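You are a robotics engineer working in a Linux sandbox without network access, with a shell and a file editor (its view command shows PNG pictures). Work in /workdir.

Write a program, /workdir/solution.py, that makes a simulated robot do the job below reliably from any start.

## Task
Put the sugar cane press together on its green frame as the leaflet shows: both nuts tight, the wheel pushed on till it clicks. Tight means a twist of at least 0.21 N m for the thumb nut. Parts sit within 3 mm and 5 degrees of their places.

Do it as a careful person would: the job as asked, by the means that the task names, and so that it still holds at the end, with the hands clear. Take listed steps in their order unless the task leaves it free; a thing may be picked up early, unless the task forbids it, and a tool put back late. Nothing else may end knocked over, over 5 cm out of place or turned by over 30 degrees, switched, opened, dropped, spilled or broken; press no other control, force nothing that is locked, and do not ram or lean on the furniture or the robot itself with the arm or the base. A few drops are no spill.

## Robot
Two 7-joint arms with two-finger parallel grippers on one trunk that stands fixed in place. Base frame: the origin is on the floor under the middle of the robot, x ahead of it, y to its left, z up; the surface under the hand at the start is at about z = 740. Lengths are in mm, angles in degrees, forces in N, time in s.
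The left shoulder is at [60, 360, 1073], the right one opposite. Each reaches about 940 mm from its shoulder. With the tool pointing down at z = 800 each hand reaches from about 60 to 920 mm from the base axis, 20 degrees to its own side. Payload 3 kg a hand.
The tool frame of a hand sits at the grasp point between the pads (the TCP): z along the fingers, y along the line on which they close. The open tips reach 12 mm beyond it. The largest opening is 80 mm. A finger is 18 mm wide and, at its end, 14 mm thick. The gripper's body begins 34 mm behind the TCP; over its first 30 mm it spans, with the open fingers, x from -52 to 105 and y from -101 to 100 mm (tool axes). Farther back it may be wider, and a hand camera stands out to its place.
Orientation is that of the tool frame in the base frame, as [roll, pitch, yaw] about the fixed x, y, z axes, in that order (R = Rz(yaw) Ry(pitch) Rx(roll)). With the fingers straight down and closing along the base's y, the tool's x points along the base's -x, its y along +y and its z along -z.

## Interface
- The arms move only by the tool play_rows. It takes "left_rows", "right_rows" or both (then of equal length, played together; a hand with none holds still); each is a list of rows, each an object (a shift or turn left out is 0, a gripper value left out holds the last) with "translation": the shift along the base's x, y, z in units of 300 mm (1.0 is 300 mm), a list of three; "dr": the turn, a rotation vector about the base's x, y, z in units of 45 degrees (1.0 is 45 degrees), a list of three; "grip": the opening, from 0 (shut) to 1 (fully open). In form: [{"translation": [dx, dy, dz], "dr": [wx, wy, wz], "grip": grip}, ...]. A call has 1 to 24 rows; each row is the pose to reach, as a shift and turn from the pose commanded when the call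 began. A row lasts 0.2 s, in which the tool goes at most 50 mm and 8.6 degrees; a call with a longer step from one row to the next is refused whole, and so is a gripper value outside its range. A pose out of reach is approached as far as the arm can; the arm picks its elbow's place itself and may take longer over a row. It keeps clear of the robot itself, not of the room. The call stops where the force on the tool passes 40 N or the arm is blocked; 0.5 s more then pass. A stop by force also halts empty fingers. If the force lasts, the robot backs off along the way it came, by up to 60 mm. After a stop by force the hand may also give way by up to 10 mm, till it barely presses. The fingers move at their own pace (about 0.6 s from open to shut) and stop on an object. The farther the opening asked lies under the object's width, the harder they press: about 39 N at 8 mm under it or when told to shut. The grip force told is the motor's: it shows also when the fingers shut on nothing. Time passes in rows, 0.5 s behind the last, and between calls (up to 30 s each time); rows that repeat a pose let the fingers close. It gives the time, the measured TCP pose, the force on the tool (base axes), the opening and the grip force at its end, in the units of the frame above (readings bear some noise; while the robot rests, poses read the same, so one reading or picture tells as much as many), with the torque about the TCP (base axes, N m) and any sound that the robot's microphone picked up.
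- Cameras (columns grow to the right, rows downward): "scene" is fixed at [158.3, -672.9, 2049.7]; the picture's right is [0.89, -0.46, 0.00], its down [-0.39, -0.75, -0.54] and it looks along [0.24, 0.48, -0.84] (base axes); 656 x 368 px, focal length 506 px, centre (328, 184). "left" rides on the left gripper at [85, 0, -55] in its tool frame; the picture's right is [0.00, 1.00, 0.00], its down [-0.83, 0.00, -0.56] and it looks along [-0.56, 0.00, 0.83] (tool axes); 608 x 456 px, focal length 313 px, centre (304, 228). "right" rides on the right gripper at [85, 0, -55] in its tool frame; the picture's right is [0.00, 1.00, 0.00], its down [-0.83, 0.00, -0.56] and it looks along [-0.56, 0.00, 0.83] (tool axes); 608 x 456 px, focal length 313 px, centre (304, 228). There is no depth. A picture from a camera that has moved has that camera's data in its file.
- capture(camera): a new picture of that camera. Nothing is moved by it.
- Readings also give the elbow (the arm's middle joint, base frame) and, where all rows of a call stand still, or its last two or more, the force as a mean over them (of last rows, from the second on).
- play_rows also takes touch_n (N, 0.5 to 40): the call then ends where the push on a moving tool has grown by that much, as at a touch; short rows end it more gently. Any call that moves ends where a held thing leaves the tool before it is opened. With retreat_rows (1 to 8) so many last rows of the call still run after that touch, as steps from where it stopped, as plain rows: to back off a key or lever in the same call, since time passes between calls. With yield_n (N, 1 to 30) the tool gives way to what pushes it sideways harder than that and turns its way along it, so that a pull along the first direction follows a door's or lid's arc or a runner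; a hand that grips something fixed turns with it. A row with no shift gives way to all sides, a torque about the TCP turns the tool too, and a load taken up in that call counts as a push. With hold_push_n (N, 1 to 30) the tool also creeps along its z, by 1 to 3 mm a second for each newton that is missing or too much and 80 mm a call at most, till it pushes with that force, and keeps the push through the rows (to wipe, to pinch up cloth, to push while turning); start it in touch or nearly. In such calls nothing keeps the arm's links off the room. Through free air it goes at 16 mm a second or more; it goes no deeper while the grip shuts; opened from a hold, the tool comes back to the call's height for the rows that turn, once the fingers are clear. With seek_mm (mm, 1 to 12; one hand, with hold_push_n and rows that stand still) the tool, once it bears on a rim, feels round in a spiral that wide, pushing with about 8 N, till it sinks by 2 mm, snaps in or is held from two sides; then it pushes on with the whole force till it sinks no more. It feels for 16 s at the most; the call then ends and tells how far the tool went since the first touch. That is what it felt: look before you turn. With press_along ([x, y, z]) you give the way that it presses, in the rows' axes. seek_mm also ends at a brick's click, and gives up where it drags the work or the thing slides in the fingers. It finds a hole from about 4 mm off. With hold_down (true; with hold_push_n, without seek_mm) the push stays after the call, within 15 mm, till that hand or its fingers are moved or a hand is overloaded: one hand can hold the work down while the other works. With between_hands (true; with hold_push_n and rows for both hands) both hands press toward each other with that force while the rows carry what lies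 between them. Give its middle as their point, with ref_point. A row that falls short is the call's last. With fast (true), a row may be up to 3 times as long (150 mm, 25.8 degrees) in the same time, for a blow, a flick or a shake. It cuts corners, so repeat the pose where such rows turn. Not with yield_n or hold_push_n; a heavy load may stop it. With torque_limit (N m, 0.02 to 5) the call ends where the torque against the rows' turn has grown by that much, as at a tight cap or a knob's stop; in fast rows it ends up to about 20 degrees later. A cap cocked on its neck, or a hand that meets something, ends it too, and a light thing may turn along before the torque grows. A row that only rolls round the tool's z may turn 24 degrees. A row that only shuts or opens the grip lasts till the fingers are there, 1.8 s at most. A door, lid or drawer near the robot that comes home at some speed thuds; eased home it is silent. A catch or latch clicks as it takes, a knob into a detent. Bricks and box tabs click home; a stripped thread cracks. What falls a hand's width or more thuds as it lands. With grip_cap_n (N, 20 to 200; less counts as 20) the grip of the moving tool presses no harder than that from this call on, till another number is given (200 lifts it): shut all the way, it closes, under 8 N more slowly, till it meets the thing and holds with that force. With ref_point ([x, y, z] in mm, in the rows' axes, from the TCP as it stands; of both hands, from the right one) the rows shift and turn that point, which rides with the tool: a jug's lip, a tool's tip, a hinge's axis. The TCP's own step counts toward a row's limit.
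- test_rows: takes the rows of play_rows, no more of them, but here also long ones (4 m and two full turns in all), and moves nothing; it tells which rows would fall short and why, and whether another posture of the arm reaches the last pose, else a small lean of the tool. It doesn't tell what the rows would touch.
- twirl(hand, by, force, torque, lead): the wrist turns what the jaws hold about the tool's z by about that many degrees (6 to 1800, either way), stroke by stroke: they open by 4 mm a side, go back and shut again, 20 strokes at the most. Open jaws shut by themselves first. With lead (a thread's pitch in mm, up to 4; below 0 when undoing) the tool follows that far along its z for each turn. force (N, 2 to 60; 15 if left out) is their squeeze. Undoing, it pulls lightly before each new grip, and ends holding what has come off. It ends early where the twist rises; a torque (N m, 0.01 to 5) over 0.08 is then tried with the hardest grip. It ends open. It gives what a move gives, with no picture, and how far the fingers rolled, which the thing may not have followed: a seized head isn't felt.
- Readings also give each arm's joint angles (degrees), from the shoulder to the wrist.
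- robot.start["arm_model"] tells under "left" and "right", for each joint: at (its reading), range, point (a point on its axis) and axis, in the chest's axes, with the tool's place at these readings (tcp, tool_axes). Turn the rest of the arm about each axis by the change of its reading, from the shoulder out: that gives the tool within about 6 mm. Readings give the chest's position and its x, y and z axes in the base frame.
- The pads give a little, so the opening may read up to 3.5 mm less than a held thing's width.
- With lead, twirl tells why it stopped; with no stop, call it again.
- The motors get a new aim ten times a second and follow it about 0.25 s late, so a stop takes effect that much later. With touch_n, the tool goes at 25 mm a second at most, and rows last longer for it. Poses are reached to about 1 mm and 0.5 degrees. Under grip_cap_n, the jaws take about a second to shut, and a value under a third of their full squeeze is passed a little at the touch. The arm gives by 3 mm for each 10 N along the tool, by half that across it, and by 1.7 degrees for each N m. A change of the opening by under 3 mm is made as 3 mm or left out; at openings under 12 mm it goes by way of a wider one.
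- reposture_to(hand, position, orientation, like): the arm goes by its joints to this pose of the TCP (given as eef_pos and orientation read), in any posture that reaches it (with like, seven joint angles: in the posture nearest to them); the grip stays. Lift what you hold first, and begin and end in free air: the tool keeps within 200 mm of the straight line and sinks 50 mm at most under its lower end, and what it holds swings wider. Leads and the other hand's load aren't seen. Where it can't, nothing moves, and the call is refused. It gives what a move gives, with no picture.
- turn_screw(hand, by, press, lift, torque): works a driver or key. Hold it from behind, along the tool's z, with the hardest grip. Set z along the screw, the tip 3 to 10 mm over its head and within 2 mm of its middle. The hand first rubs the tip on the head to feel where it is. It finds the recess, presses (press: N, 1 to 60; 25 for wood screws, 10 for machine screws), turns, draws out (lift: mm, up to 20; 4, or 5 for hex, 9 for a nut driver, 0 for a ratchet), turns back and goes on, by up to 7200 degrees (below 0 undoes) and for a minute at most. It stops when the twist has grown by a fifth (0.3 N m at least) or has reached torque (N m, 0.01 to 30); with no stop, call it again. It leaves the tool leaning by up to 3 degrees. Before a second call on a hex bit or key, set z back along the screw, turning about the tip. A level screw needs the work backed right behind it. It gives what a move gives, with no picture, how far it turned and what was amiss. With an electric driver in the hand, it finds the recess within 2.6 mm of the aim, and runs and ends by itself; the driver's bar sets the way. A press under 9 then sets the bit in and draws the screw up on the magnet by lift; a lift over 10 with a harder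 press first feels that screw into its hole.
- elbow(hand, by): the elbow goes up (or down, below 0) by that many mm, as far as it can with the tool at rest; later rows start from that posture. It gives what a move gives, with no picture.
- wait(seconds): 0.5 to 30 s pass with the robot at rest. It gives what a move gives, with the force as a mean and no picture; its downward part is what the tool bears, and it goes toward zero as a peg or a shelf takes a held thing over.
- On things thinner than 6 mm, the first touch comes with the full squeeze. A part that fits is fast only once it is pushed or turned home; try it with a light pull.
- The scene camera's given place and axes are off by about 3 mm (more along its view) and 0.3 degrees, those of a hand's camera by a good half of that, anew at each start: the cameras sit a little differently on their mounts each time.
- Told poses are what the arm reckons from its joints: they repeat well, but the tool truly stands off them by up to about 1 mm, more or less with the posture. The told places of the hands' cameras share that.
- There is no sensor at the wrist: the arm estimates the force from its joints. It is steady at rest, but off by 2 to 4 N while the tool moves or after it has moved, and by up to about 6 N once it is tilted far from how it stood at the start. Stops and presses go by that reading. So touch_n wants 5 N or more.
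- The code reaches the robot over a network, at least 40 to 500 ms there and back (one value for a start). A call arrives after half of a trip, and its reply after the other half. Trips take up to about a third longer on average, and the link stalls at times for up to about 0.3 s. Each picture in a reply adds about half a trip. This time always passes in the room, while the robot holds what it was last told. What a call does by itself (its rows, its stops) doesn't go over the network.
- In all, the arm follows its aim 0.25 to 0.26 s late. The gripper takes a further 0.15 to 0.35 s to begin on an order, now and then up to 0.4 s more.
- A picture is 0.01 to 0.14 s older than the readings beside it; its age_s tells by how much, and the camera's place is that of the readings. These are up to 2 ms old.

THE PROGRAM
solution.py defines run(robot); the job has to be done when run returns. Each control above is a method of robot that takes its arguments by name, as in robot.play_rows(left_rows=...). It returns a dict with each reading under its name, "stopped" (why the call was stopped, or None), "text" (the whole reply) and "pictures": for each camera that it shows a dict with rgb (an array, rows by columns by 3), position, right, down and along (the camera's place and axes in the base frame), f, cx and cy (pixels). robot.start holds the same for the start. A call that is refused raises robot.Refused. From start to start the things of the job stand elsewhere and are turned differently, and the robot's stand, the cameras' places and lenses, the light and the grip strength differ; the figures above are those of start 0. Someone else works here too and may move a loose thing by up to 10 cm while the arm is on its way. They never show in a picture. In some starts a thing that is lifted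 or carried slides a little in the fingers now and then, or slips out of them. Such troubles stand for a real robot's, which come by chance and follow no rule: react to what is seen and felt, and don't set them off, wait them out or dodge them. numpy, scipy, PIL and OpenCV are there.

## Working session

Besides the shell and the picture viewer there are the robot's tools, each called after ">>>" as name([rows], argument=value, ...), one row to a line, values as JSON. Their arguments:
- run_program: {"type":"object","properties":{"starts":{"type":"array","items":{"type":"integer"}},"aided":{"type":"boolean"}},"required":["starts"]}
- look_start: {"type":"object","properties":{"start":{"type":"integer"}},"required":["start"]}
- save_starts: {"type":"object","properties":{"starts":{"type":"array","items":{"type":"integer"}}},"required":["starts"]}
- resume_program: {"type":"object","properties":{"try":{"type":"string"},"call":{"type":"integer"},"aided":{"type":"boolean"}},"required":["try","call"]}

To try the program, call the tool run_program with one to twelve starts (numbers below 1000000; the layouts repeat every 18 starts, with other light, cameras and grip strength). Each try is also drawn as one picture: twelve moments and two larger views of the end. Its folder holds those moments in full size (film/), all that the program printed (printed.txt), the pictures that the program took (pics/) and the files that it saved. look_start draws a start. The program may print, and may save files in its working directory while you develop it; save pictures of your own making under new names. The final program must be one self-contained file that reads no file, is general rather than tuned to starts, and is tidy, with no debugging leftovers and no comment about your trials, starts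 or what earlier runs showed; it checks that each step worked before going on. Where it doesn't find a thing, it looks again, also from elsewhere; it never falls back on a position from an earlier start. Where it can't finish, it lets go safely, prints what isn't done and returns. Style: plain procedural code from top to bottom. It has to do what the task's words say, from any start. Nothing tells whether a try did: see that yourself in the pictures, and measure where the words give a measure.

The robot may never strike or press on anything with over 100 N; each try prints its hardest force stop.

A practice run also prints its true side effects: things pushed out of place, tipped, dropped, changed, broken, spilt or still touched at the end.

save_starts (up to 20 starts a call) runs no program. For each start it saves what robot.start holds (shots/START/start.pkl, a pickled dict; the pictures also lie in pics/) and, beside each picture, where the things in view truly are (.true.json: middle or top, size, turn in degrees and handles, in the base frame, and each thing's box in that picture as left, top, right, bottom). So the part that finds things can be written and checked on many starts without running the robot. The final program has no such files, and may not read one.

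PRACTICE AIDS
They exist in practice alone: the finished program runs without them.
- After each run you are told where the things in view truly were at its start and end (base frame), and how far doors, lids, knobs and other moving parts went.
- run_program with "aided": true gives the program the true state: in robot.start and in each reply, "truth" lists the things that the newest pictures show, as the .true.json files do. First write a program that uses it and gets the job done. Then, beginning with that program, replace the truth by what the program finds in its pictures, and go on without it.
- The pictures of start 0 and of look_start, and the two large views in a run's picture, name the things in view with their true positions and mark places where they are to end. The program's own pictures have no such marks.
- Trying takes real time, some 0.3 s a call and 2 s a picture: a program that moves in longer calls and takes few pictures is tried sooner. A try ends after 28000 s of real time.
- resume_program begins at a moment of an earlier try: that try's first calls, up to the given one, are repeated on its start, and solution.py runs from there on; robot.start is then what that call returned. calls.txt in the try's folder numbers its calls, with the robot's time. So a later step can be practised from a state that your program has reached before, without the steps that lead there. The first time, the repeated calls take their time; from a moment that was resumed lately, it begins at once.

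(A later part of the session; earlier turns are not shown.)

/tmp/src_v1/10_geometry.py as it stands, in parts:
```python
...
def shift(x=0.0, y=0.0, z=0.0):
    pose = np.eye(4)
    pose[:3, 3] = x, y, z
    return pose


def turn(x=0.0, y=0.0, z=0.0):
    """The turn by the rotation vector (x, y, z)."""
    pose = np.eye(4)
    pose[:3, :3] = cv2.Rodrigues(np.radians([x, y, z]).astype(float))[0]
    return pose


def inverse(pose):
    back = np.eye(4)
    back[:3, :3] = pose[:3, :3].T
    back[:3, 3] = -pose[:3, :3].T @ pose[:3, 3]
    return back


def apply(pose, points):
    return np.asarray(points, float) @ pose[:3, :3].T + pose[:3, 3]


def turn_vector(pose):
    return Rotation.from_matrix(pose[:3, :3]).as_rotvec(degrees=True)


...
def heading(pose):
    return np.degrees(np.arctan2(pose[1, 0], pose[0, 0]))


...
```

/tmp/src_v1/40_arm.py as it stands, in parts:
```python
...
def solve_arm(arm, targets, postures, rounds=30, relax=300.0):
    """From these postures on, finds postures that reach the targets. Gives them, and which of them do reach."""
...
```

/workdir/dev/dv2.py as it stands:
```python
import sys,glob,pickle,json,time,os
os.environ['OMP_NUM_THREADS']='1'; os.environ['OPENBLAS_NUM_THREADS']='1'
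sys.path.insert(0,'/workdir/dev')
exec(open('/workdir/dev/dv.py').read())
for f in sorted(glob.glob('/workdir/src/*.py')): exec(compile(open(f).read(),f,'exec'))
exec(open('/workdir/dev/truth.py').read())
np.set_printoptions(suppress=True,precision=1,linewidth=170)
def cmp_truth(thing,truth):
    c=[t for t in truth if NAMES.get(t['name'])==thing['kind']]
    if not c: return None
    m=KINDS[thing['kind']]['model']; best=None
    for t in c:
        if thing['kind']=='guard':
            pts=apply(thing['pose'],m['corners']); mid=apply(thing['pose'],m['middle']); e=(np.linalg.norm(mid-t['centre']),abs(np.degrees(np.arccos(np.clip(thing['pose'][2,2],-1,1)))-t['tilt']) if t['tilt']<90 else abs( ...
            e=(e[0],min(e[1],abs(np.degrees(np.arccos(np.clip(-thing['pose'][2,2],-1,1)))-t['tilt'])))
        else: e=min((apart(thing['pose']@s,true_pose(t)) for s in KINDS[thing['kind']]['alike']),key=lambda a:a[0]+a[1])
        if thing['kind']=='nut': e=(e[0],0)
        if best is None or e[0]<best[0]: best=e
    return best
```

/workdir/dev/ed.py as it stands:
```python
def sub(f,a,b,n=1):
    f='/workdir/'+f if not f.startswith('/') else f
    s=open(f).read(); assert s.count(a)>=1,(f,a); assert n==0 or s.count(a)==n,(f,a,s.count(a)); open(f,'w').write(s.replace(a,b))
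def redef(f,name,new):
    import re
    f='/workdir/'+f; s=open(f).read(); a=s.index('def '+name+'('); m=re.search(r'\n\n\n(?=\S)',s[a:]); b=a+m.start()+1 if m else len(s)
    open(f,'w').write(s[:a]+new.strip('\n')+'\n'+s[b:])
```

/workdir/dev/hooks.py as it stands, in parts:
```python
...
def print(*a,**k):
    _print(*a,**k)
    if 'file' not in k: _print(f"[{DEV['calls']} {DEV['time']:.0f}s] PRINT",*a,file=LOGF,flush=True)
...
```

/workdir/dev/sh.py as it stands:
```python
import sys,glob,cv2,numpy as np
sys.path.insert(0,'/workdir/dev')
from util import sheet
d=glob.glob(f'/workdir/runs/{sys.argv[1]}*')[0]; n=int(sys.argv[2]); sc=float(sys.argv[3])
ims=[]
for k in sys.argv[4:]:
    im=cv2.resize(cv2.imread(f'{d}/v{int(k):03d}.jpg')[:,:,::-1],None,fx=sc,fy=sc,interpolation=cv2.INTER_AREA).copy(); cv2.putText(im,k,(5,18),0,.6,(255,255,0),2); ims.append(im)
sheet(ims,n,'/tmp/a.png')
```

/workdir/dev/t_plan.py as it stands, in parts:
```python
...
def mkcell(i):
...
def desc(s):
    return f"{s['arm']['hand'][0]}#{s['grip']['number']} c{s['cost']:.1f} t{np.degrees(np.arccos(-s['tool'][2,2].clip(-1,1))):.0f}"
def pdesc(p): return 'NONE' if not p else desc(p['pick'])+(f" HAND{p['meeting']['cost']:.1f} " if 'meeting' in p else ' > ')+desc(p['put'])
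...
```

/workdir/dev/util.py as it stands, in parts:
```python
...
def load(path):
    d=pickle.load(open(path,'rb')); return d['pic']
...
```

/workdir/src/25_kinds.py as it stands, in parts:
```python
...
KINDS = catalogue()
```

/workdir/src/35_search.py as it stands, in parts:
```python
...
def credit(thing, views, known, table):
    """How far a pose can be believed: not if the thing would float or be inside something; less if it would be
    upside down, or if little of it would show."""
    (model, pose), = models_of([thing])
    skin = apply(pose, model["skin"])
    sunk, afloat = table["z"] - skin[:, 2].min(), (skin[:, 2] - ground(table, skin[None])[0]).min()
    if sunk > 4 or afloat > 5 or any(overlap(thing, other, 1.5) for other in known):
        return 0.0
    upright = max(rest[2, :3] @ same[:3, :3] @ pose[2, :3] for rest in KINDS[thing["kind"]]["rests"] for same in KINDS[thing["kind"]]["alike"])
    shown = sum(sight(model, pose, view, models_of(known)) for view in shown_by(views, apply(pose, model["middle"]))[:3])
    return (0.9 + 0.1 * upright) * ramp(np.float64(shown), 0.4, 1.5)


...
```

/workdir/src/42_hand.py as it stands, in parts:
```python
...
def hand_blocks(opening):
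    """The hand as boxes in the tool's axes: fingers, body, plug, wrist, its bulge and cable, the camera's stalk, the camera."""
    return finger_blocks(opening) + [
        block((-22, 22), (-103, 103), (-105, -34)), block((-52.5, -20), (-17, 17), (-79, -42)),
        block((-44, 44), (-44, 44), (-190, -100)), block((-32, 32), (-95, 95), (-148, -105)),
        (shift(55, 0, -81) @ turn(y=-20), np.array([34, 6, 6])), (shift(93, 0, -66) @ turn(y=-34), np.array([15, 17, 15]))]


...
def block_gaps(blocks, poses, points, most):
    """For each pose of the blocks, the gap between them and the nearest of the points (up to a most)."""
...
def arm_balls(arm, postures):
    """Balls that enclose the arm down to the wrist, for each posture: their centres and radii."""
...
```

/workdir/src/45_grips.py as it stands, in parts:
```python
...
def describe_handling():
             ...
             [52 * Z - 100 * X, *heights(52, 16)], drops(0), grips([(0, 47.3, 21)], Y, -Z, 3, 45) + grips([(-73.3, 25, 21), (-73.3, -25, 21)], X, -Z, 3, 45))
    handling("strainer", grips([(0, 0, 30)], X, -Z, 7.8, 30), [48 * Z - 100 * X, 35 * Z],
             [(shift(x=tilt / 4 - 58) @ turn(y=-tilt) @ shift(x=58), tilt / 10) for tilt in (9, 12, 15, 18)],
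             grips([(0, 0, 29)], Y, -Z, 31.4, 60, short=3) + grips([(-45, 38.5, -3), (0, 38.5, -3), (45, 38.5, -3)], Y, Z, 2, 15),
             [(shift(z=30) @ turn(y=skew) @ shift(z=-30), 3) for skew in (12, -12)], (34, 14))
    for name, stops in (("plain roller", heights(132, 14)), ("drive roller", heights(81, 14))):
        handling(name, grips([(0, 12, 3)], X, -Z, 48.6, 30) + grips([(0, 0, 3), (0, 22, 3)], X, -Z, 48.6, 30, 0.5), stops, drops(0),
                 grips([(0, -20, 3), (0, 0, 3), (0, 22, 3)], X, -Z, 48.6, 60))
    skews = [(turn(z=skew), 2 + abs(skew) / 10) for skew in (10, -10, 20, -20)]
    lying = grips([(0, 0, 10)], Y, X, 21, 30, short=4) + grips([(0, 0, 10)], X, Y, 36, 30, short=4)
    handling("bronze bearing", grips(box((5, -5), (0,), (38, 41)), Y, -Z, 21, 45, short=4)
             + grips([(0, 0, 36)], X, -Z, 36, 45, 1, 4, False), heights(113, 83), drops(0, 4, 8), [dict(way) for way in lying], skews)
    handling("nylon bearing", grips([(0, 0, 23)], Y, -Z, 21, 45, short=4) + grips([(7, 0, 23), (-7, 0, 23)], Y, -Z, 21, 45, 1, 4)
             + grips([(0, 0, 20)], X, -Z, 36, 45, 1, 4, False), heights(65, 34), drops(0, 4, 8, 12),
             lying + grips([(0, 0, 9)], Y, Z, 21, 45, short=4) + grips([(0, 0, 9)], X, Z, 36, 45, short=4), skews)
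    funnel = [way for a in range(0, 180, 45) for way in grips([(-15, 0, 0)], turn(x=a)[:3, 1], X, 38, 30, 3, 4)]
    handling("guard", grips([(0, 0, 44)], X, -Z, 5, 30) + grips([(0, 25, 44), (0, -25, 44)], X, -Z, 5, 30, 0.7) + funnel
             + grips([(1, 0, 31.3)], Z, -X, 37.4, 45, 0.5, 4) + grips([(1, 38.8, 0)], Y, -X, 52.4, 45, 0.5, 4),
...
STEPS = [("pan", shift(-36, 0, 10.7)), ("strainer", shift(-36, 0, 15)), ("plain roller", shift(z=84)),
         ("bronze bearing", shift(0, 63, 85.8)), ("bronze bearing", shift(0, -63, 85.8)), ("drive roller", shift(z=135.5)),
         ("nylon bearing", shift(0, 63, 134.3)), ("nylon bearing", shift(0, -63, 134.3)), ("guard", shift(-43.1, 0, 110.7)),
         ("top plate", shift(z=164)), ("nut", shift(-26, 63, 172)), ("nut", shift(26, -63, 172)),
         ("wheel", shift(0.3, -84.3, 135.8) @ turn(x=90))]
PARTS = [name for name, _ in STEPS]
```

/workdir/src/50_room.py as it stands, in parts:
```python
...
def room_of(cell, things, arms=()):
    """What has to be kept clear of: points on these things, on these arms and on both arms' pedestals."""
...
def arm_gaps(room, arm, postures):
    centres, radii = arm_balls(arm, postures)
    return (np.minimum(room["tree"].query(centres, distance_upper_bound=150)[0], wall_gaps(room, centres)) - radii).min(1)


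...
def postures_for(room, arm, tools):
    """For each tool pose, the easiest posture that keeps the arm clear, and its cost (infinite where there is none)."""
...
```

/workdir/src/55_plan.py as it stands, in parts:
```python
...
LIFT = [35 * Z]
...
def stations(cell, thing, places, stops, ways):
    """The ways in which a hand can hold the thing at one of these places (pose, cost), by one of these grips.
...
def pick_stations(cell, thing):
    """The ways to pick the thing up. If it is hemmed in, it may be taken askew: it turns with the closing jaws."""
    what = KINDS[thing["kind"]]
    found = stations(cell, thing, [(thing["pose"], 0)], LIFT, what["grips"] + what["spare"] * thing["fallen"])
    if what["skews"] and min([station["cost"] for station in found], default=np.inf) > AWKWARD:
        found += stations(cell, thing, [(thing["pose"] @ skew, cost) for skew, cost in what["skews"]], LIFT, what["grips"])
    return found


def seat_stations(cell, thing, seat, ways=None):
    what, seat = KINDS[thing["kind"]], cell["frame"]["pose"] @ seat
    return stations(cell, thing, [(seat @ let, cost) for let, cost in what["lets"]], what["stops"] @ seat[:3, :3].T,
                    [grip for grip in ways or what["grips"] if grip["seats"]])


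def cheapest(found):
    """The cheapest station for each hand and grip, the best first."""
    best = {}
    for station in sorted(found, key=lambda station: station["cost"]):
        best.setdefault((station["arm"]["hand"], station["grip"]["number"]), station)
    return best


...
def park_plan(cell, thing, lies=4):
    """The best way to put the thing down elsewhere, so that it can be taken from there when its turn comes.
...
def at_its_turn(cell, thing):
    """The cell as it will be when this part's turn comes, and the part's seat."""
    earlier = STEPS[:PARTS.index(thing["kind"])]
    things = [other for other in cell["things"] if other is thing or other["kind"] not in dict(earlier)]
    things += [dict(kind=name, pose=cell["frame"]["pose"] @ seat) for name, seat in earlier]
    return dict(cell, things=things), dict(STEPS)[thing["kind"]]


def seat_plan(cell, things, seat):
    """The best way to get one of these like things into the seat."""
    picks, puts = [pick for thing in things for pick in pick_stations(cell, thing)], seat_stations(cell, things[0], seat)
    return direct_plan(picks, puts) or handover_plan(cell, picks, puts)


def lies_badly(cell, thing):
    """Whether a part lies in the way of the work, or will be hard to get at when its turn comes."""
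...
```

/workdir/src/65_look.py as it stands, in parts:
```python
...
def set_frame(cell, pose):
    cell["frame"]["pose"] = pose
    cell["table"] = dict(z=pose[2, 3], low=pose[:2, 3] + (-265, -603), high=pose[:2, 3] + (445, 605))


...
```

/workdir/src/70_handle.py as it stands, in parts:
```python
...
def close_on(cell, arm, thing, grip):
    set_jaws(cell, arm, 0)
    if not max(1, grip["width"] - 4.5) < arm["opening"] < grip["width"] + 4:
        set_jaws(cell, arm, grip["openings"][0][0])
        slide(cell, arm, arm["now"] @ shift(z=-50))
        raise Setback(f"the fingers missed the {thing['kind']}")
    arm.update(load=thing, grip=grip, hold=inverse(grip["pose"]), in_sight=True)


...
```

```bash
cd /workdir && cat > /tmp/t.py <<'E'
exec(open('/workdir/dev/t_plan.py').read().split("if __name__")[0])
cell=mkcell(3); d=pickle.load(open('/workdir/runs/023_start57/h045.pkl','rb'))
th=d['things']; cell.update(things=th,frame=th[0]); set_frame(cell,th[0]['pose']); F=th[0]['pose']
pan=[t for t in th if t['kind']=='pan'][0]
for t in th: print(t['kind'],apply(inverse(F),t['pose'][:3,3]).round(),round(heading(t['pose'])),t.get('lies_badly'))
for t in th:
    if t['kind']=='nylon bearing':
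        later,seat=at_its_turn(cell,t)
        print([desc(s) for s in list(cheapest(pick_stations(later,t)).values())[:10]])
        print(pdesc(seat_plan(later,[t],seat)), lies_badly(cell,t))
        print([desc(s) for s in list(cheapest(pick_stations(cell,t)).values())[:10]], pdesc(park_plan(cell,t)))
d=pickle.load(open('/workdir/runs/023_start57/h248.pkl','rb')); th=d['things']; cell.update(things=th,frame=th[0])
for t in th:
    if t['kind']=='nylon bearing' and not t['seated']:
        print(apply(inverse(F),t['pose'][:3,3]).round(),[desc(s) for s in list(cheapest(pick_stations(cell,t)).values())[:10]])
        print([desc(s) for s in list(cheapest(seat_stations(cell,t,STEPS[7][1])).values())[:10]])
        print(pdesc(seat_plan(cell,[t],STEPS[7][1])),pdesc(park_plan(cell,t)))
E
python /tmp/t.py
```

```text
frame [ 0. -0.  0.] 0 None
leaflet [298. 105.   1.] -5 None
guard [ 220. -428.   21.] -8 False
wheel [ -35. -245.   -0.] -78 False
top plate [-195. -345.   -1.] -1 False
strainer [-167.  398.   -0.] 63 False
pan [-159.  214.   35.] 1 None
plain roller [-12. 323.  36.] -16 False
drive roller [ 64. 302.  36.] -16 False
stand [  85. -330.    0.] 0 None
rest [ 26. 313.   0.] 164 None
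nut [-189.   16.    0.] 30 False
nut [-155.   86.   -0.] 0 False
bronze bearing [130.  10.   0.] 164 False
bronze bearing [  99. -213.    0.] 128 False
nylon bearing [  88. -119.    0.] 1 False
nylon bearing [113. -60.   0.] 104 True
['r#51 c2.6 t15', 'r#44 c2.6 t15', 'r#10 c2.7 t0', 'r#3 c2.7 t0', 'r#38 c3.1 t0', 'r#17 c3.1 t0', 'r#47 c3.2 t30', 'r#54 c3.2 t30', 'r#43 c3.4 t30', 'r#50 c3.4 t30']
r#10 c2.7 t0 > r#10 c5.8 t0 False
['r#10 c2.7 t0', 'r#3 c2.7 t0', 'r#38 c3.2 t0', 'r#17 c3.2 t0', 'r#31 c3.2 t0', 'r#24 c3.2 t0', 'r#45 c3.3 t0', 'r#52 c3.3 t0', 'r#53 c3.9 t15', 'r#46 c3.9 t15'] r#10 c2.7 t0 > r#10 c6.7 t0
[]
NONE True
[] NONE
[113. -60.   0.] []
['r#39 c5.3 t15', 'r#18 c5.3 t15', 'r#23 c5.3 t15', 'r#30 c5.3 t15', 'l#18 c5.4 t15', 'l#39 c5.4 t15', 'l#23 c5.4 t15', 'l#30 c5.4 t15', 'r#3 c5.8 t0', 'r#10 c5.8 t0']
NONE NONE
```

```bash
cd /workdir && cat > /tmp/t.py <<'E'
exec(open('/workdir/dev/t_plan.py').read().split("if __name__")[0])
cell=mkcell(3); print([(a['low'],a['high']) for a in cell['arms'].values()])
for n in (45,248):
  d=pickle.load(open(f'/workdir/runs/023_start57/h{n:03d}.pkl','rb'))
  th=d['things']; cell.update(things=th,frame=th[0]); set_frame(cell,th[0]['pose']); F=th[0]['pose']
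  t=[t for t in th if t['kind']=='nylon bearing' and t.get('lies_badly')][0]
  what=KINDS['nylon bearing']; others=[o for o in th if o is not t]
  for g in what['grips']:
   for same in what['alike'][:1]:
    for sk in [0,10,-10,20,-20]:
      tool=t['pose']@turn(z=sk)@same@g['pose']
      gaps={}
      for o in others:
        pts=apply(o['pose'],KINDS[o['kind']]['model']['skin'])
        gp=block_gaps(hand_blocks(g['openings'][-1][0]),[tool@shift(z=-b) for b in (0,20,50)],pts,10).min()
        if gp<3: gaps[o['kind'][:6]]=round(gp)
      if len(gaps)==0 or min(gaps.values())>-3:
        room=room_of(cell,others)
        res=[]
        for a in cell['arms'].values():
            seeds=np.array([(0,0,0,110,b,70,r) for b in (0,70,-70) for r in (-170,-130,-45,40,100)],float)
            q,ok=solve_arm(a,np.repeat(tool[None],len(seeds),0),seeds); ag=arm_gaps(room,a,q)
            res.append((int(ok.sum()),round(ag[ok].max()) if ok.any() else None,round(postures_for(room,a,tool[None])[1][0],1)))
        print(n,g['number'],g['width'],sk,'toolx',tool[:3,0].round(2),'z',tool[:3,2].round(2),gaps,res)
E
python /tmp/t.py | sed 's/np.float64//g' | head -70
```

```text
[(array([-164.,  -99., -164.,    6., -164.,  -33., -209.]), array([164.,  99., 164., 174., 164., 179., 119.])), (array([-164.,  -99., -164.,    6., -164.,  -33., -209.]), array([164.,  99., 164., 174., 164., 179., 119.]))]
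45 2 21 0 toolx [ 0.2 -0.9 -0.3] z [-0.1  0.2 -1. ] {'frame': -2, 'leafle': -2} [(0, None, (inf)), (13, 2, (inf))]
45 2 21 10 toolx [ 0.4 -0.9 -0.3] z [-0.1  0.2 -1. ] {'leafle': -2} [(0, None, (inf)), (12, 5, (3.4))]
45 2 21 20 toolx [ 0.5 -0.8 -0.3] z [-0.1  0.2 -1. ] {'leafle': 2} [(0, None, (inf)), (0, None, (inf))]
45 3 21 20 toolx [ 0.6 -0.8 -0. ] z [ 0.  0. -1.] {'frame': 1} [(0, None, (inf)), (11, -9, (inf))]
45 10 21 20 toolx [-0.6  0.8  0. ] z [ 0.  0. -1.] {'frame': 1} [(0, None, (inf)), (10, -10, (inf))]
45 11 21 0 toolx [-0.2  0.9  0.3] z [-0.1  0.2 -1. ] {'frame': -2, 'leafle': -2} [(0, None, (inf)), (9, 4, (5.0))]
45 11 21 10 toolx [-0.4  0.9  0.3] z [-0.1  0.2 -1. ] {'leafle': -2} [(0, None, (inf)), (10, 6, (3.2))]
45 11 21 20 toolx [-0.5  0.8  0.3] z [-0.1  0.2 -1. ] {'leafle': 2} [(0, None, (inf)), (0, None, (inf))]
45 15 21 20 toolx [ 0.5 -0.7 -0.5] z [-0.3  0.4 -0.9] {'leafle': -1} [(0, None, (inf)), (0, None, (inf))]
45 16 21 10 toolx [ 0.4 -0.9 -0.3] z [-0.1  0.2 -1. ] {'frame': 2, 'leafle': 0} [(0, None, (inf)), (12, 5, (3.5))]
45 16 21 20 toolx [ 0.5 -0.8 -0.3] z [-0.1  0.2 -1. ] {} [(0, None, (inf)), (0, None, (inf))]
45 18 21 -20 toolx [-0.1 -1.   0.3] z [-0.  -0.3 -1. ] {'frame': -1, 'leafle': 0} [(9, 1, (inf)), (0, None, (inf))]
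45 23 21 -20 toolx [ 0.1  1.  -0.3] z [-0.  -0.3 -1. ] {'frame': -1, 'leafle': 0} [(13, 2, (inf)), (0, None, (inf))]
45 25 21 10 toolx [-0.4  0.9  0.3] z [-0.1  0.2 -1. ] {'frame': 2, 'leafle': 0} [(0, None, (inf)), (10, 5, (3.4))]
45 25 21 20 toolx [-0.5  0.8  0.3] z [-0.1  0.2 -1. ] {} [(0, None, (inf)), (0, None, (inf))]
45 26 21 20 toolx [-0.5  0.7  0.5] z [-0.3  0.4 -0.9] {'leafle': -1} [(0, None, (inf)), (0, None, (inf))]
45 30 21 0 toolx [ 0.2 -0.9 -0.3] z [-0.1  0.2 -1. ] {'leafle': -2} [(0, None, (inf)), (13, 2, (inf))]
45 30 21 10 toolx [ 0.4 -0.9 -0.3] z [-0.1  0.2 -1. ] {'leafle': 0} [(0, None, (inf)), (12, 6, (3.0))]
45 30 21 20 toolx [ 0.5 -0.8 -0.3] z [-0.1  0.2 -1. ] {'leafle': 2} [(0, None, (inf)), (0, None, (inf))]
45 31 21 20 toolx [ 0.6 -0.8 -0. ] z [ 0.  0. -1.] {} [(0, None, (inf)), (11, -8, (inf))]
45 38 21 20 toolx [-0.6  0.8  0. ] z [ 0.  0. -1.] {} [(0, None, (inf)), (10, -9, (inf))]
45 39 21 0 toolx [-0.2  0.9  0.3] z [-0.1  0.2 -1. ] {'leafle': -2} [(0, None, (inf)), (9, 4, (4.8))]
45 39 21 10 toolx [-0.4  0.9  0.3] z [-0.1  0.2 -1. ] {'leafle': 0} [(0, None, (inf)), (10, 7, (3.0))]
45 39 21 20 toolx [-0.5  0.8  0.3] z [-0.1  0.2 -1. ] {'leafle': 2} [(0, None, (inf)), (0, None, (inf))]
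45 45 36 10 toolx [-0.9 -0.4 -0. ] z [ 0.  0. -1.] {} [(0, None, (inf)), (15, -12, (inf))]
45 45 36 20 toolx [-0.8 -0.6 -0. ] z [ 0.  0. -1.] {} [(0, None, (inf)), (15, -12, (inf))]
45 46 36 10 toolx [-0.9 -0.4  0.3] z [-0.2 -0.1 -1. ] {'bronze': 3} [(0, None, (inf)), (0, None, (inf))]
45 46 36 20 toolx [-0.8 -0.5  0.3] z [-0.2 -0.1 -1. ] {} [(0, None, (inf)), (0, None, (inf))]
45 47 36 -20 toolx [-0.9  0.1  0.5] z [-0.5  0.1 -0.9] {'bronze': -1} [(0, None, (inf)), (0, None, (inf))]
45 51 36 20 toolx [ 0.8  0.5 -0.3] z [-0.2 -0.1 -1. ] {'leafle': 0} [(0, None, (inf)), (0, None, (inf))]
45 52 36 0 toolx [1.  0.2 0. ] z [ 0.  0. -1.] {} [(0, None, (inf)), (9, -12, (inf))]
45 52 36 10 toolx [0.9 0.4 0. ] z [ 0.  0. -1.] {} [(0, None, (inf)), (8, -11, (inf))]
45 52 36 -10 toolx [1.  0.1 0. ] z [ 0.  0. -1.] {} [(0, None, (inf)), (9, -12, (inf))]
45 52 36 20 toolx [0.8 0.6 0. ] z [ 0.  0. -1.] {} [(0, None, (inf)), (8, -11, (inf))]
45 52 36 -20 toolx [ 1.  -0.1  0. ] z [ 0.  0. -1.] {} [(0, None, (inf)), (9, -12, (inf))]
248 2 21 0 toolx [ 0.2 -0.9 -0.3] z [-0.1  0.2 -1. ] {'frame': -2, 'leafle': -2} [(0, None, (inf)), (13, 2, (inf))]
248 2 21 10 toolx [ 0.4 -0.9 -0.3] z [-0.1  0.2 -1. ] {'leafle': -2} [(0, None, (inf)), (12, 5, (3.4))]
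248 2 21 20 toolx [ 0.5 -0.8 -0.3] z [-0.1  0.2 -1. ] {'leafle': 2} [(0, None, (inf)), (0, None, (inf))]
248 3 21 20 toolx [ 0.6 -0.8 -0. ] z [ 0.  0. -1.] {'frame': 1} [(0, None, (inf)), (11, -9, (inf))]
248 10 21 20 toolx [-0.6  0.8  0. ] z [ 0.  0. -1.] {'frame': 1} [(0, None, (inf)), (10, -10, (inf))]
248 11 21 0 toolx [-0.2  0.9  0.3] z [-0.1  0.2 -1. ] {'frame': -2, 'leafle': -2} [(0, None, (inf)), (9, 4, (5.0))]
248 11 21 10 toolx [-0.4  0.9  0.3] z [-0.1  0.2 -1. ] {'leafle': -2} [(0, None, (inf)), (10, 6, (3.2))]
248 11 21 20 toolx [-0.5  0.8  0.3] z [-0.1  0.2 -1. ] {'leafle': 2} [(0, None, (inf)), (0, None, (inf))]
248 15 21 20 toolx [ 0.5 -0.7 -0.5] z [-0.3  0.4 -0.9] {'leafle': -1} [(0, None, (inf)), (0, None, (inf))]
248 16 21 10 toolx [ 0.4 -0.9 -0.3] z [-0.1  0.2 -1. ] {'frame': 2, 'leafle': 0} [(0, None, (inf)), (12, 5, (3.5))]
248 16 21 20 toolx [ 0.5 -0.8 -0.3] z [-0.1  0.2 -1. ] {} [(0, None, (inf)), (0, None, (inf))]
248 25 21 10 toolx [-0.4  0.9  0.3] z [-0.1  0.2 -1. ] {'frame': 2, 'leafle': 0} [(0, None, (inf)), (10, 5, (3.4))]
248 25 21 20 toolx [-0.5  0.8  0.3] z [-0.1  0.2 -1. ] {} [(0, None, (inf)), (0, None, (inf))]
248 26 21 20 toolx [-0.5  0.7  0.5] z [-0.3  0.4 -0.9] {'leafle': -1} [(0, None, (inf)), (0, None, (inf))]
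248 28 21 -20 toolx [-0.1 -0.7 -0.7] z [ 0.1  0.7 -0.7] {'frame': -1, 'leafle': 0, 'plain ': 1} [(0, None, (inf)), (12, 40, (0.5))]
248 30 21 0 toolx [ 0.2 -0.9 -0.3] z [-0.1  0.2 -1. ] {'leafle': -2} [(0, None, (inf)), (13, 2, (inf))]
248 30 21 10 toolx [ 0.4 -0.9 -0.3] z [-0.1  0.2 -1. ] {'leafle': 0} [(0, None, (inf)), (12, 6, (3.0))]
248 30 21 20 toolx [ 0.5 -0.8 -0.3] z [-0.1  0.2 -1. ] {'leafle': 2} [(0, None, (inf)), (0, None, (inf))]
248 31 21 20 toolx [ 0.6 -0.8 -0. ] z [ 0.  0. -1.] {} [(0, None, (inf)), (11, -8, (inf))]
248 38 21 20 toolx [-0.6  0.8  0. ] z [ 0.  0. -1.] {} [(0, None, (inf)), (10, -9, (inf))]
248 39 21 0 toolx [-0.2  0.9  0.3] z [-0.1  0.2 -1. ] {'leafle': -2} [(0, None, (inf)), (9, 4, (4.8))]
248 39 21 10 toolx [-0.4  0.9  0.3] z [-0.1  0.2 -1. ] {'leafle': 0} [(0, None, (inf)), (10, 7, (3.0))]
248 39 21 20 toolx [-0.5  0.8  0.3] z [-0.1  0.2 -1. ] {'leafle': 2} [(0, None, (inf)), (0, None, (inf))]
248 41 21 -20 toolx [0.1 0.7 0.7] z [ 0.1  0.7 -0.7] {'frame': -1, 'leafle': 0, 'plain ': 1} [(0, None, (inf)), (8, 38, (0.6))]
248 45 36 10 toolx [-0.9 -0.4 -0. ] z [ 0.  0. -1.] {'drive ': 1} [(0, None, (inf)), (15, -12, (inf))]
248 45 36 20 toolx [-0.8 -0.6 -0. ] z [ 0.  0. -1.] {} [(0, None, (inf)), (15, -12, (inf))]
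248 46 36 10 toolx [-0.9 -0.4  0.3] z [-0.2 -0.1 -1. ] {} [(0, None, (inf)), (0, None, (inf))]
248 46 36 20 toolx [-0.8 -0.5  0.3] z [-0.2 -0.1 -1. ] {} [(0, None, (inf)), (0, None, (inf))]
248 47 36 0 toolx [-0.8 -0.2  0.5] z [-0.5 -0.1 -0.9] {} [(0, None, (inf)), (0, None, (inf))]
248 47 36 10 toolx [-0.8 -0.3  0.5] z [-0.5 -0.2 -0.9] {} [(0, None, (inf)), (0, None, (inf))]
248 47 36 -10 toolx [-0.9 -0.1  0.5] z [-0.5 -0.  -0.9] {} [(0, None, (inf)), (0, None, (inf))]
248 47 36 20 toolx [-0.7 -0.5  0.5] z [-0.4 -0.3 -0.9] {'leafle': 3} [(0, None, (inf)), (0, None, (inf))]
248 47 36 -20 toolx [-0.9  0.1  0.5] z [-0.5  0.1 -0.9] {} [(0, None, (inf)), (0, None, (inf))]
248 51 36 20 toolx [ 0.8  0.5 -0.3] z [-0.2 -0.1 -1. ] {'leafle': 0} [(0, None, (inf)), (0, None, (inf))]
```

```bash
cd /workdir && cat > /tmp/t.py <<'E'
exec(open('/workdir/dev/t_plan.py').read().split("if __name__")[0])
cell=mkcell(3)
for n in (45,248):
  d=pickle.load(open(f'/workdir/runs/023_start57/h{n:03d}.pkl','rb'))
  th=d['things']; cell.update(things=th,frame=th[0]); set_frame(cell,th[0]['pose']); F=th[0]['pose']
  t=[t for t in th if t['kind']=='nylon bearing' and t.get('lies_badly')][0]
  what=KINDS['nylon bearing']; others=[o for o in th if o is not t]; room=room_of(cell,others); a=cell['arms']['right']
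  for gn,sk in ((52,0),(52,20),(31,20),(38,20),(30,10)):
      g=[g for g in what['grips'] if g['number']==gn][0]
      tool=t['pose']@turn(z=sk)@g['pose']
      seeds=np.array([(0,0,0,110,0,70,r) for r in (-170,-130,-45,40,100)],float)
      q,ok=solve_arm(a,np.repeat(tool[None],len(seeds),0),seeds); q=q[ok][:1]
      c,r=arm_balls(a,q); gp=room['tree'].query(c[0])[0]-r
      print(n,gn,sk,q[0].round(),gp.round())
      for s in (1,-1):
        p=q.copy(); out=[]
        for k in range(8):
            p,ok=solve_arm(a,tool[None],p+s*np.array([-6,0,12,0,-8,0,0]),8,0)
            out.append((int(p[0,2]),int(p[0,4]),int(arm_gaps(room,a,p)[0]) if ok[0] else None))
        print('    ',out)
E
python /tmp/t.py | sed 's/np.float64//g' | head -70
```

```text
45 52 0 [  22.   76.    9.   42.   -9.   63. -166.] [107. 217. 201. 194. 217. 151.  95.  51.   0. -12.   5.  34.  62.]
     [(17, -19, -10), (27, -29, -9), (36, -39, -8), (45, -49, -6), (54, -58, -5), (63, -68, -5), (72, -77, -5), (81, -86, -5)]
     [(0, 0, -12), (-10, 11, -13), (-19, 21, -12), (-28, 31, -12), (-38, 41, -12), (-47, 50, -11), (-56, 60, -11), (-65, 69, -11)]
45 52 20 [  19.   76.   16.   41.  -17.   64. -184.] [105. 215. 202. 191. 219. 153.  96.  50.  -1. -11.   7.  34.  62.]
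     [(24, -26, -9), (34, -36, -8), (43, -46, -7), (52, -56, -6), (61, -65, -5), (70, -75, -5), (79, -84, -5), (86, -91, None)]
     [(6, -6, -12), (-3, 3, -12), (-12, 13, -13), (-22, 23, -12), (-31, 33, -12), (-40, 43, -12), (-49, 53, -11), (-58, 63, -11)]
45 31 20 [ 24.  76.   2.  41.  -2.  63. -99.] [107. 217. 198. 197. 216. 150.  95.  53.  -0.  -9.   9.  39.  67.]
     [(11, -12, -7), (20, -22, -6), (30, -32, -4), (39, -42, -4), (48, -51, -4), (57, -61, -4), (66, -71, -4), (75, -80, -4)]
     [(-7, 8, -9), (-16, 18, -10), (-26, 28, -10), (-35, 38, -10), (-44, 48, -10), (-54, 57, -9), (-63, 67, -9), (-72, 76, -9)]
45 38 20 [27. 76. -6. 41.  6. 63. 79.] [107. 216. 195. 200. 213. 147.  94.  53.   1. -10.   7.  39.  67.]
     [(3, -3, -8), (13, -14, -7), (22, -24, -5), (31, -34, -4), (40, -43, -4), (50, -53, -4), (59, -63, -4), (68, -72, -4)]
     [(-15, 16, -10), (-24, 26, -10), (-33, 36, -10), (-43, 46, -10), (-52, 56, -9), (-61, 65, -9), (-70, 75, -9), (-79, 84, -9)]
45 30 10 [ 20.  77.   4.  40.  12.  65. -98.] [105. 214. 196. 193. 222. 159. 107.  61.   6.  15.  39.  64.  95.]
     [(13, 1, 5), (23, -8, 5), (32, -18, 5), (41, -28, 6), (50, -38, 7), (59, -48, 8), (68, -57, 9), (77, -67, 9)]
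     [(-5, 22, 6), (-14, 32, 7), (-24, 42, 8), (-33, 52, 9), (-43, 61, 9), (-52, 71, 9), (-62, 81, 9), (-71, 90, 8)]
248 52 0 [  22.   76.    9.   42.   -9.   63. -166.] [107. 217. 201. 194. 217. 151.  95.  51.   0. -12.   5.  34.  62.]
     [(17, -19, -10), (27, -29, -9), (36, -39, -8), (45, -49, -6), (54, -58, -5), (63, -68, -5), (72, -77, -5), (81, -86, -5)]
     [(0, 0, -12), (-10, 11, -13), (-19, 21, -12), (-28, 31, -12), (-38, 41, -12), (-47, 50, -11), (-56, 60, -11), (-65, 69, -11)]
248 52 20 [  19.   76.   16.   41.  -17.   64. -184.] [105. 215. 202. 191. 219. 153.  96.  50.  -1. -11.   7.  34.  62.]
     [(24, -26, -9), (34, -36, -8), (43, -46, -7), (52, -56, -6), (61, -65, -5), (70, -75, -5), (79, -84, -5), (86, -91, None)]
     [(6, -6, -12), (-3, 3, -12), (-12, 13, -13), (-22, 23, -12), (-31, 33, -12), (-40, 43, -12), (-49, 53, -11), (-58, 63, -11)]
248 31 20 [ 24.  76.   2.  41.  -2.  63. -99.] [107. 217. 198. 197. 216. 150.  95.  53.  -0.  -9.   9.  39.  67.]
     [(11, -12, -7), (20, -22, -6), (30, -32, -4), (39, -42, -4), (48, -51, -4), (57, -61, -4), (66, -71, -4), (75, -80, -4)]
     [(-7, 8, -9), (-16, 18, -10), (-26, 28, -10), (-35, 38, -10), (-44, 48, -10), (-54, 57, -9), (-63, 67, -9), (-72, 76, -9)]
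248 38 20 [27. 76. -6. 41.  6. 63. 79.] [107. 216. 195. 200. 213. 147.  94.  53.   1. -10.   7.  39.  67.]
     [(3, -3, -8), (13, -14, -7), (22, -24, -5), (31, -34, -4), (40, -43, -4), (50, -53, -4), (59, -63, -4), (68, -72, -4)]
     [(-15, 16, -10), (-24, 26, -10), (-33, 36, -10), (-43, 46, -10), (-52, 56, -9), (-61, 65, -9), (-70, 75, -9), (-79, 84, -9)]
248 30 10 [ 20.  77.   4.  40.  12.  65. -98.] [105. 214. 196. 193. 222. 159. 107.  61.   6.  15.  39.  64.  95.]
     [(13, 1, 5), (23, -8, 5), (32, -18, 5), (41, -28, 6), (50, -38, 7), (59, -48, 8), (68, -57, 9), (77, -67, 9)]
     [(-5, 22, 6), (-14, 32, 7), (-24, 42, 8), (-33, 52, 9), (-43, 61, 9), (-52, 71, 9), (-62, 81, 9), (-71, 90, 8)]
```

```bash
cd /workdir && python - <<'E'
exec(open('dev/ed.py').read())
sub('src/45_grips.py','''    skews = [(turn(z=skew), 2 + abs(skew) / 10) for skew in (10, -10, 20, -20)]
''','''    skews = [(shift(z=22) @ turn(z=yaw) @ turn(*tilt) @ shift(z=-22), 1 + abs(yaw) / 10 + np.abs(tilt).sum() / 6)
             for yaw in (0, 10, -10, 20, -20) for tilt in (0 * X, 14 * X, -14 * X, 14 * Y, -14 * Y)][1:]
''')
sub('src/55_plan.py','''        found += stations(cell, thing, [(thing["pose"] @ skew, cost) for skew, cost in what["skews"]], LIFT, what["grips"])
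''','''        found += stations(cell, thing, [(thing["pose"] @ skew, cost) for skew, cost in what["skews"]], LIFT,
                          [dict(grip, openings=grip["openings"][:1]) for grip in what["grips"]])
''')
E
cat > /tmp/t.py <<'E'
exec(open('/workdir/dev/t_plan.py').read().split("if __name__")[0])
cell=mkcell(3)
for n in (45,248):
  d=pickle.load(open(f'/workdir/runs/023_start57/h{n:03d}.pkl','rb'))
  th=d['things']; cell.update(things=th,frame=th[0]); set_frame(cell,th[0]['pose']); F=th[0]['pose']
  t=[t for t in th if t['kind']=='nylon bearing' and t.get('lies_badly')][0]
  t0=time.time(); print([desc(s)+str(turn_vector(inverse(t['pose'])@s['place']).round()) for s in list(cheapest(pick_stations(cell,t)).values())[:10]],time.time()-t0, pdesc(park_plan(cell,t)),time.time()-t0)
E
python /tmp/t.py
```

```text
['r#22 c8.0 t33[-14.  -0.  -0.]', 'r#29 c8.0 t33[-14.  -0.  -0.]', 'r#1 c8.1 t33[-14.  -0.  -0.]', 'r#8 c8.1 t33[-14.  -0.  -0.]', 'r#40 c8.3 t33[-14.  -0.  -0.]', 'r#19 c8.3 t33[-14.  -0.  -0.]', 'r#12 c8.7 t33[-14.  -0.  -0.]', 'r#5 c8.7 t33[-14.  -0.  -0.]', 'r#15 c9.6 t33[-14.  -1.  10.]', 'r#36 c9.6 t33[-14.  -1.  10.]'] 4.7521631717681885 r#1 c8.1 t33 > r#1 c7.2 t30 17.96556544303894
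['r#1 c7.4 t33[-14.  -0.  -0.]', 'r#8 c7.4 t33[-14.  -0.  -0.]', 'r#22 c7.6 t33[-14.  -0.  -0.]', 'r#29 c7.6 t33[-14.  -0.  -0.]', 'r#12 c8.2 t33[-14.  -1.  10.]', 'r#5 c8.2 t33[-14.  -1.  10.]', 'r#19 c8.2 t33[-14.  -0.  -0.]', 'r#40 c8.2 t33[-14.  -0.  -0.]', 'r#27 c8.5 t47[-14.  -0.  -0.]', 'r#34 c8.5 t47[-14.  -0.  -0.]'] 8.091300010681152 r#1 c7.4 t33 > r#1 c6.7 t30 24.08807945251465
```

```bash
cd /workdir && cat > dev/t_mc.py <<'E'
exec(open('/workdir/dev/t_plan.py').read().split("if __name__")[0])
rng=np.random.default_rng(int(sys.argv[1])); names=sys.argv[3:]
cells={}
for k in range(int(sys.argv[2])):
    i=int(rng.integers(18)); cell=cells.setdefault(i,None) or mkcell(i); cells[i]=cell
    name=names[k%len(names)]; t=[t for t in cell['things'] if t['kind']==name][int(rng.integers(PARTS.count(name)))]; old=t['pose']; F=cell['frame']['pose']
    later,seat=at_its_turn(cell,t); m=KINDS[name]['model']
    flat=cKDTree(room_of(cell,[o for o in later['things'] if o is not t])['points'][:,:2])
    for _ in range(100):
        a=rng.uniform(0,2*np.pi); t['pose']=shift(*rng.uniform(50,100)*np.array([np.cos(a),np.sin(a),0]))@old
        sk=apply(t['pose'],m['skin'])
        if flat.query(sk[:,:2])[0].min()>8 and sk[:,0].min()>cell['table']['low'][0] and np.abs(sk[:,1]-F[1,3]).max()<600: break
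    t0=time.time(); picks=list(cheapest(pick_stations(later,t)).values())
    c=picks[0]['cost'] if picks else 99
    print(i,name,apply(inverse(F),t['pose'][:3,3])[:2].round(),round(heading(t['pose'])),'BAD' if c>7.5 else 'ok',desc(picks[0]) if picks else 'NONE',f'{time.time()-t0:.0f}s',flush=True)
    t['pose']=old
E
nohup python dev/t_mc.py 1 300 "nylon bearing" "bronze bearing" nut > /tmp/mc1.txt 2>&1 &
sed -n '/PLAN plain/,$p' runs/023_start56/log.txt | grep -v "again\|frame \[" | cut -c1-170 | head -40; ls runs/023_start56/r*.pkl
```

```text
[142 272s] PLAN plain roller l#2 c2.5 o14 b110 t15 > l#2 c1.9 o14 b110 t45 cpu149
[152 291s]   hold plain roller [-0.   0.1 -0.4 -0.  -0.5  0.2] 0.57 true[ 0.6 -0.   0.1] tilt90
[153 295s]  ! reposture_to left {} stopped (left hand): the held thing left the tool; the commanded pose is now the measured one [] F [0.6, 1.7, -0.8] w 15.8  
[153 295s] PRINT Setback: the plain roller is out of the fingers.
[162 308s] RUMMAGE plain roller NONE 21s
[171 342s] RUMMAGE plain roller [ 35.6 290.   37.7] up [0.  0.3 1. ] 0.4 true[-5.8 -1.9 -1.7] tilt99 21s
[171 342s] PLAN nut l#1 c2.9 o14 b110 t0 ASIDE l#1 c8.0 o14 b110 t0 cpu215
[181 390s]   hold nut [-0. -0.  0.  0.  0.  0.] 0.64 true[-0.5 -1.8 -0.1] tilt0
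[186 396s]   hold nut [ 0. -0.  0. -0.  0.  0.] 0.68 true[ 0.  -1.8  0.3] tilt0
[188 402s]  ! play_rows left {'touch_n': 5} stopped in row 10 (left hand): the force on the tool changed by as much as was asked; the commanded pose now lies on the row's
[191 405s] PRINT Setback: the plain roller could not be fitted from where it lay.
[191 405s] PLAN nut r#1 c3.1 o14 b110 t0 ASIDE r#1 c7.6 o14 b110 t0 cpu235
[202 440s]   hold nut [-0.3 -0.  -0.5  0.  -0.1  0. ] 0.64 true[-1.2  1.   0. ] tilt0
[205 444s]   hold nut [-0.  0.  0. -0.  0. -0.] 0.67 true[-0.9  0.9  0.4] tilt0
[207 450s]  ! play_rows right {'touch_n': 5} stopped in row 11 (right hand): the force on the tool changed by as much as was asked; the commanded pose now lies on the row
[210 453s] PRINT Setback: the plain roller could not be fitted from where it lay.
[210 453s] PLAN nut r#1 c3.2 o14 b110 t0 ASIDE r#1 c7.6 o14 b110 t0 cpu254
[219 481s]   hold nut [ 0.2 -0.   0.1  0.   0.1  0. ] 0.66 true[-1.3 -0.3  0.7] tilt0
[220 481s]   hold nut [-0. -0.  0. -0. -0.  0.] 0.65 true[-1.2 -0.3  1. ] tilt0
[222 488s]  ! play_rows right {'touch_n': 5} stopped in row 11 (right hand): the force on the tool changed by as much as was asked; the commanded pose now lies on the row
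[225 491s] PRINT Setback: the plain roller could not be fitted from where it lay.
[225 491s] PLAN nut r#1 c3.2 o14 b110 t0 ASIDE r#1 c7.6 o14 b110 t0 cpu270
[233 516s]   hold nut [ 0.3 -0.   0.5  0.   0.1  0. ] 0.66 true[-0.8  0.5  0.3] tilt0
[234 516s]   hold nut [-0.  0.  0.  0.  0. -0.] 0.65 true[-0.8  0.5  0.5] tilt0
[236 522s]  ! play_rows right {'touch_n': 5} stopped in row 11 (right hand): the force on the tool changed by as much as was asked; the commanded pose now lies on the row
[239 525s] PRINT Setback: the plain roller could not be fitted from where it lay.
[239 525s] PLAN nut r#1 c3.2 o14 b110 t0 ASIDE r#1 c7.7 o14 b110 t0 cpu285
[247 550s]   hold nut [-0.  -0.  -0.3  0.  -0.3  0. ] 0.64 true[-1.5  0.4  0.4] tilt0
[248 550s]   hold nut [ 0.  0.  0. -0. -0. -0.] 0.64 true[-1.5  0.4  0.6] tilt0
[253 560s] PRINT Setback: the plain roller could not be fitted from where it lay.
[253 560s] PLAN nut r#0 c3.2 o14 b110 t0 ASIDE r#0 c7.6 o14 b110 t0 cpu300
[261 584s]   hold nut [ 0.1 -0.   0.1  0.   0.   0. ] 0.66 true[-0.6 -0.3 -0.1] tilt0
[262 584s]   hold nut [ 0. -0. -0. -0. -0.  0.] 0.66 true[-1.4  0.6  0.2] tilt0
[264 591s]  ! play_rows right {'touch_n': 5} stopped in row 11 (right hand): the force on the tool changed by as much as was asked; the commanded pose now lies on the row
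[267 594s] PRINT Setback: the plain roller could not be fitted from where it lay.
[267 594s] PLAN nut r#0 c3.2 o14 b110 t0 ASIDE r#0 c7.6 o14 b110 t0 cpu316
[275 619s]   hold nut [-0. -0. -0.  0.  0.  0.] 0.61 true[-1.2  0.5 -0.4] tilt0
[276 619s]   hold nut [-0. -0. -0.  0.  0. -0.] 0.62 true[-0.9  0.4 -0.2] tilt0
[278 626s]  ! play_rows right {'touch_n': 5} stopped in row 10 (right hand): the force on the tool changed by as much as was asked; the commanded pose now lies on the row
[281 629s] PRINT Setback: the plain roller could not be fitted from where it lay.
runs/023_start56/r084.pkl
runs/023_start56/r162.pkl
runs/023_start56/r171.pkl
```

```bash
cd /workdir && ls runs/023_start56/v1[5-7]*.jpg | tr '\n' ' '; python dev/sh.py 023_start56 3 0.7 152 155 157 160 162 164 2>&1 | tail -1; cat dev/t_rum.py
```

```text
runs/023_start56/v152.jpg runs/023_start56/v156.jpg runs/023_start56/v158.jpg runs/023_start56/v160.jpg runs/023_start56/v162.jpg runs/023_start56/v164.jpg runs/023_start56/v169.jpg runs/023_start56/v171.jpg runs/023_start56/v175.jpg runs/023_start56/v177.jpg TypeError: 'NoneType' object is not subscriptable
exec(open('/workdir/dev/dv2.py').read())
def LOGOFFER(spot,offers): pass
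def load_r(f):
    d=pickle.load(open(f,'rb'))
    for v in d['views']: v['tone']=cv2.GaussianBlur((255 * (v["rgb"] / 255) ** 0.7).astype(np.float32), (0, 0), 0.6)
    return d
if __name__=='__main__':
  for f in sys.argv[1:]:
    d=load_r(f); t0=time.time(); r=rummage(d['name'],d['views'],d['known'],d['table'],d['lost_at'],.3)
    tr=[(np.round(t['centre']).tolist(),t['tilt']) for t in d['truth'] if NAMES.get(t['name'])==d['name']]
    print(f[5:],d['name'],len(d['views']),[(apply(t['pose'],KINDS[d['name']]['model']['middle']).round(),t['pose'][2,:3],round(t['merit'],2)) for t in r],'true',tr,f'{time.time()-t0:.0f}s',flush=True)
```

```bash
cd /workdir && python dev/sh.py 023_start56 3 0.7 152 156 158 160 162 164
```

```text
(no output)
```

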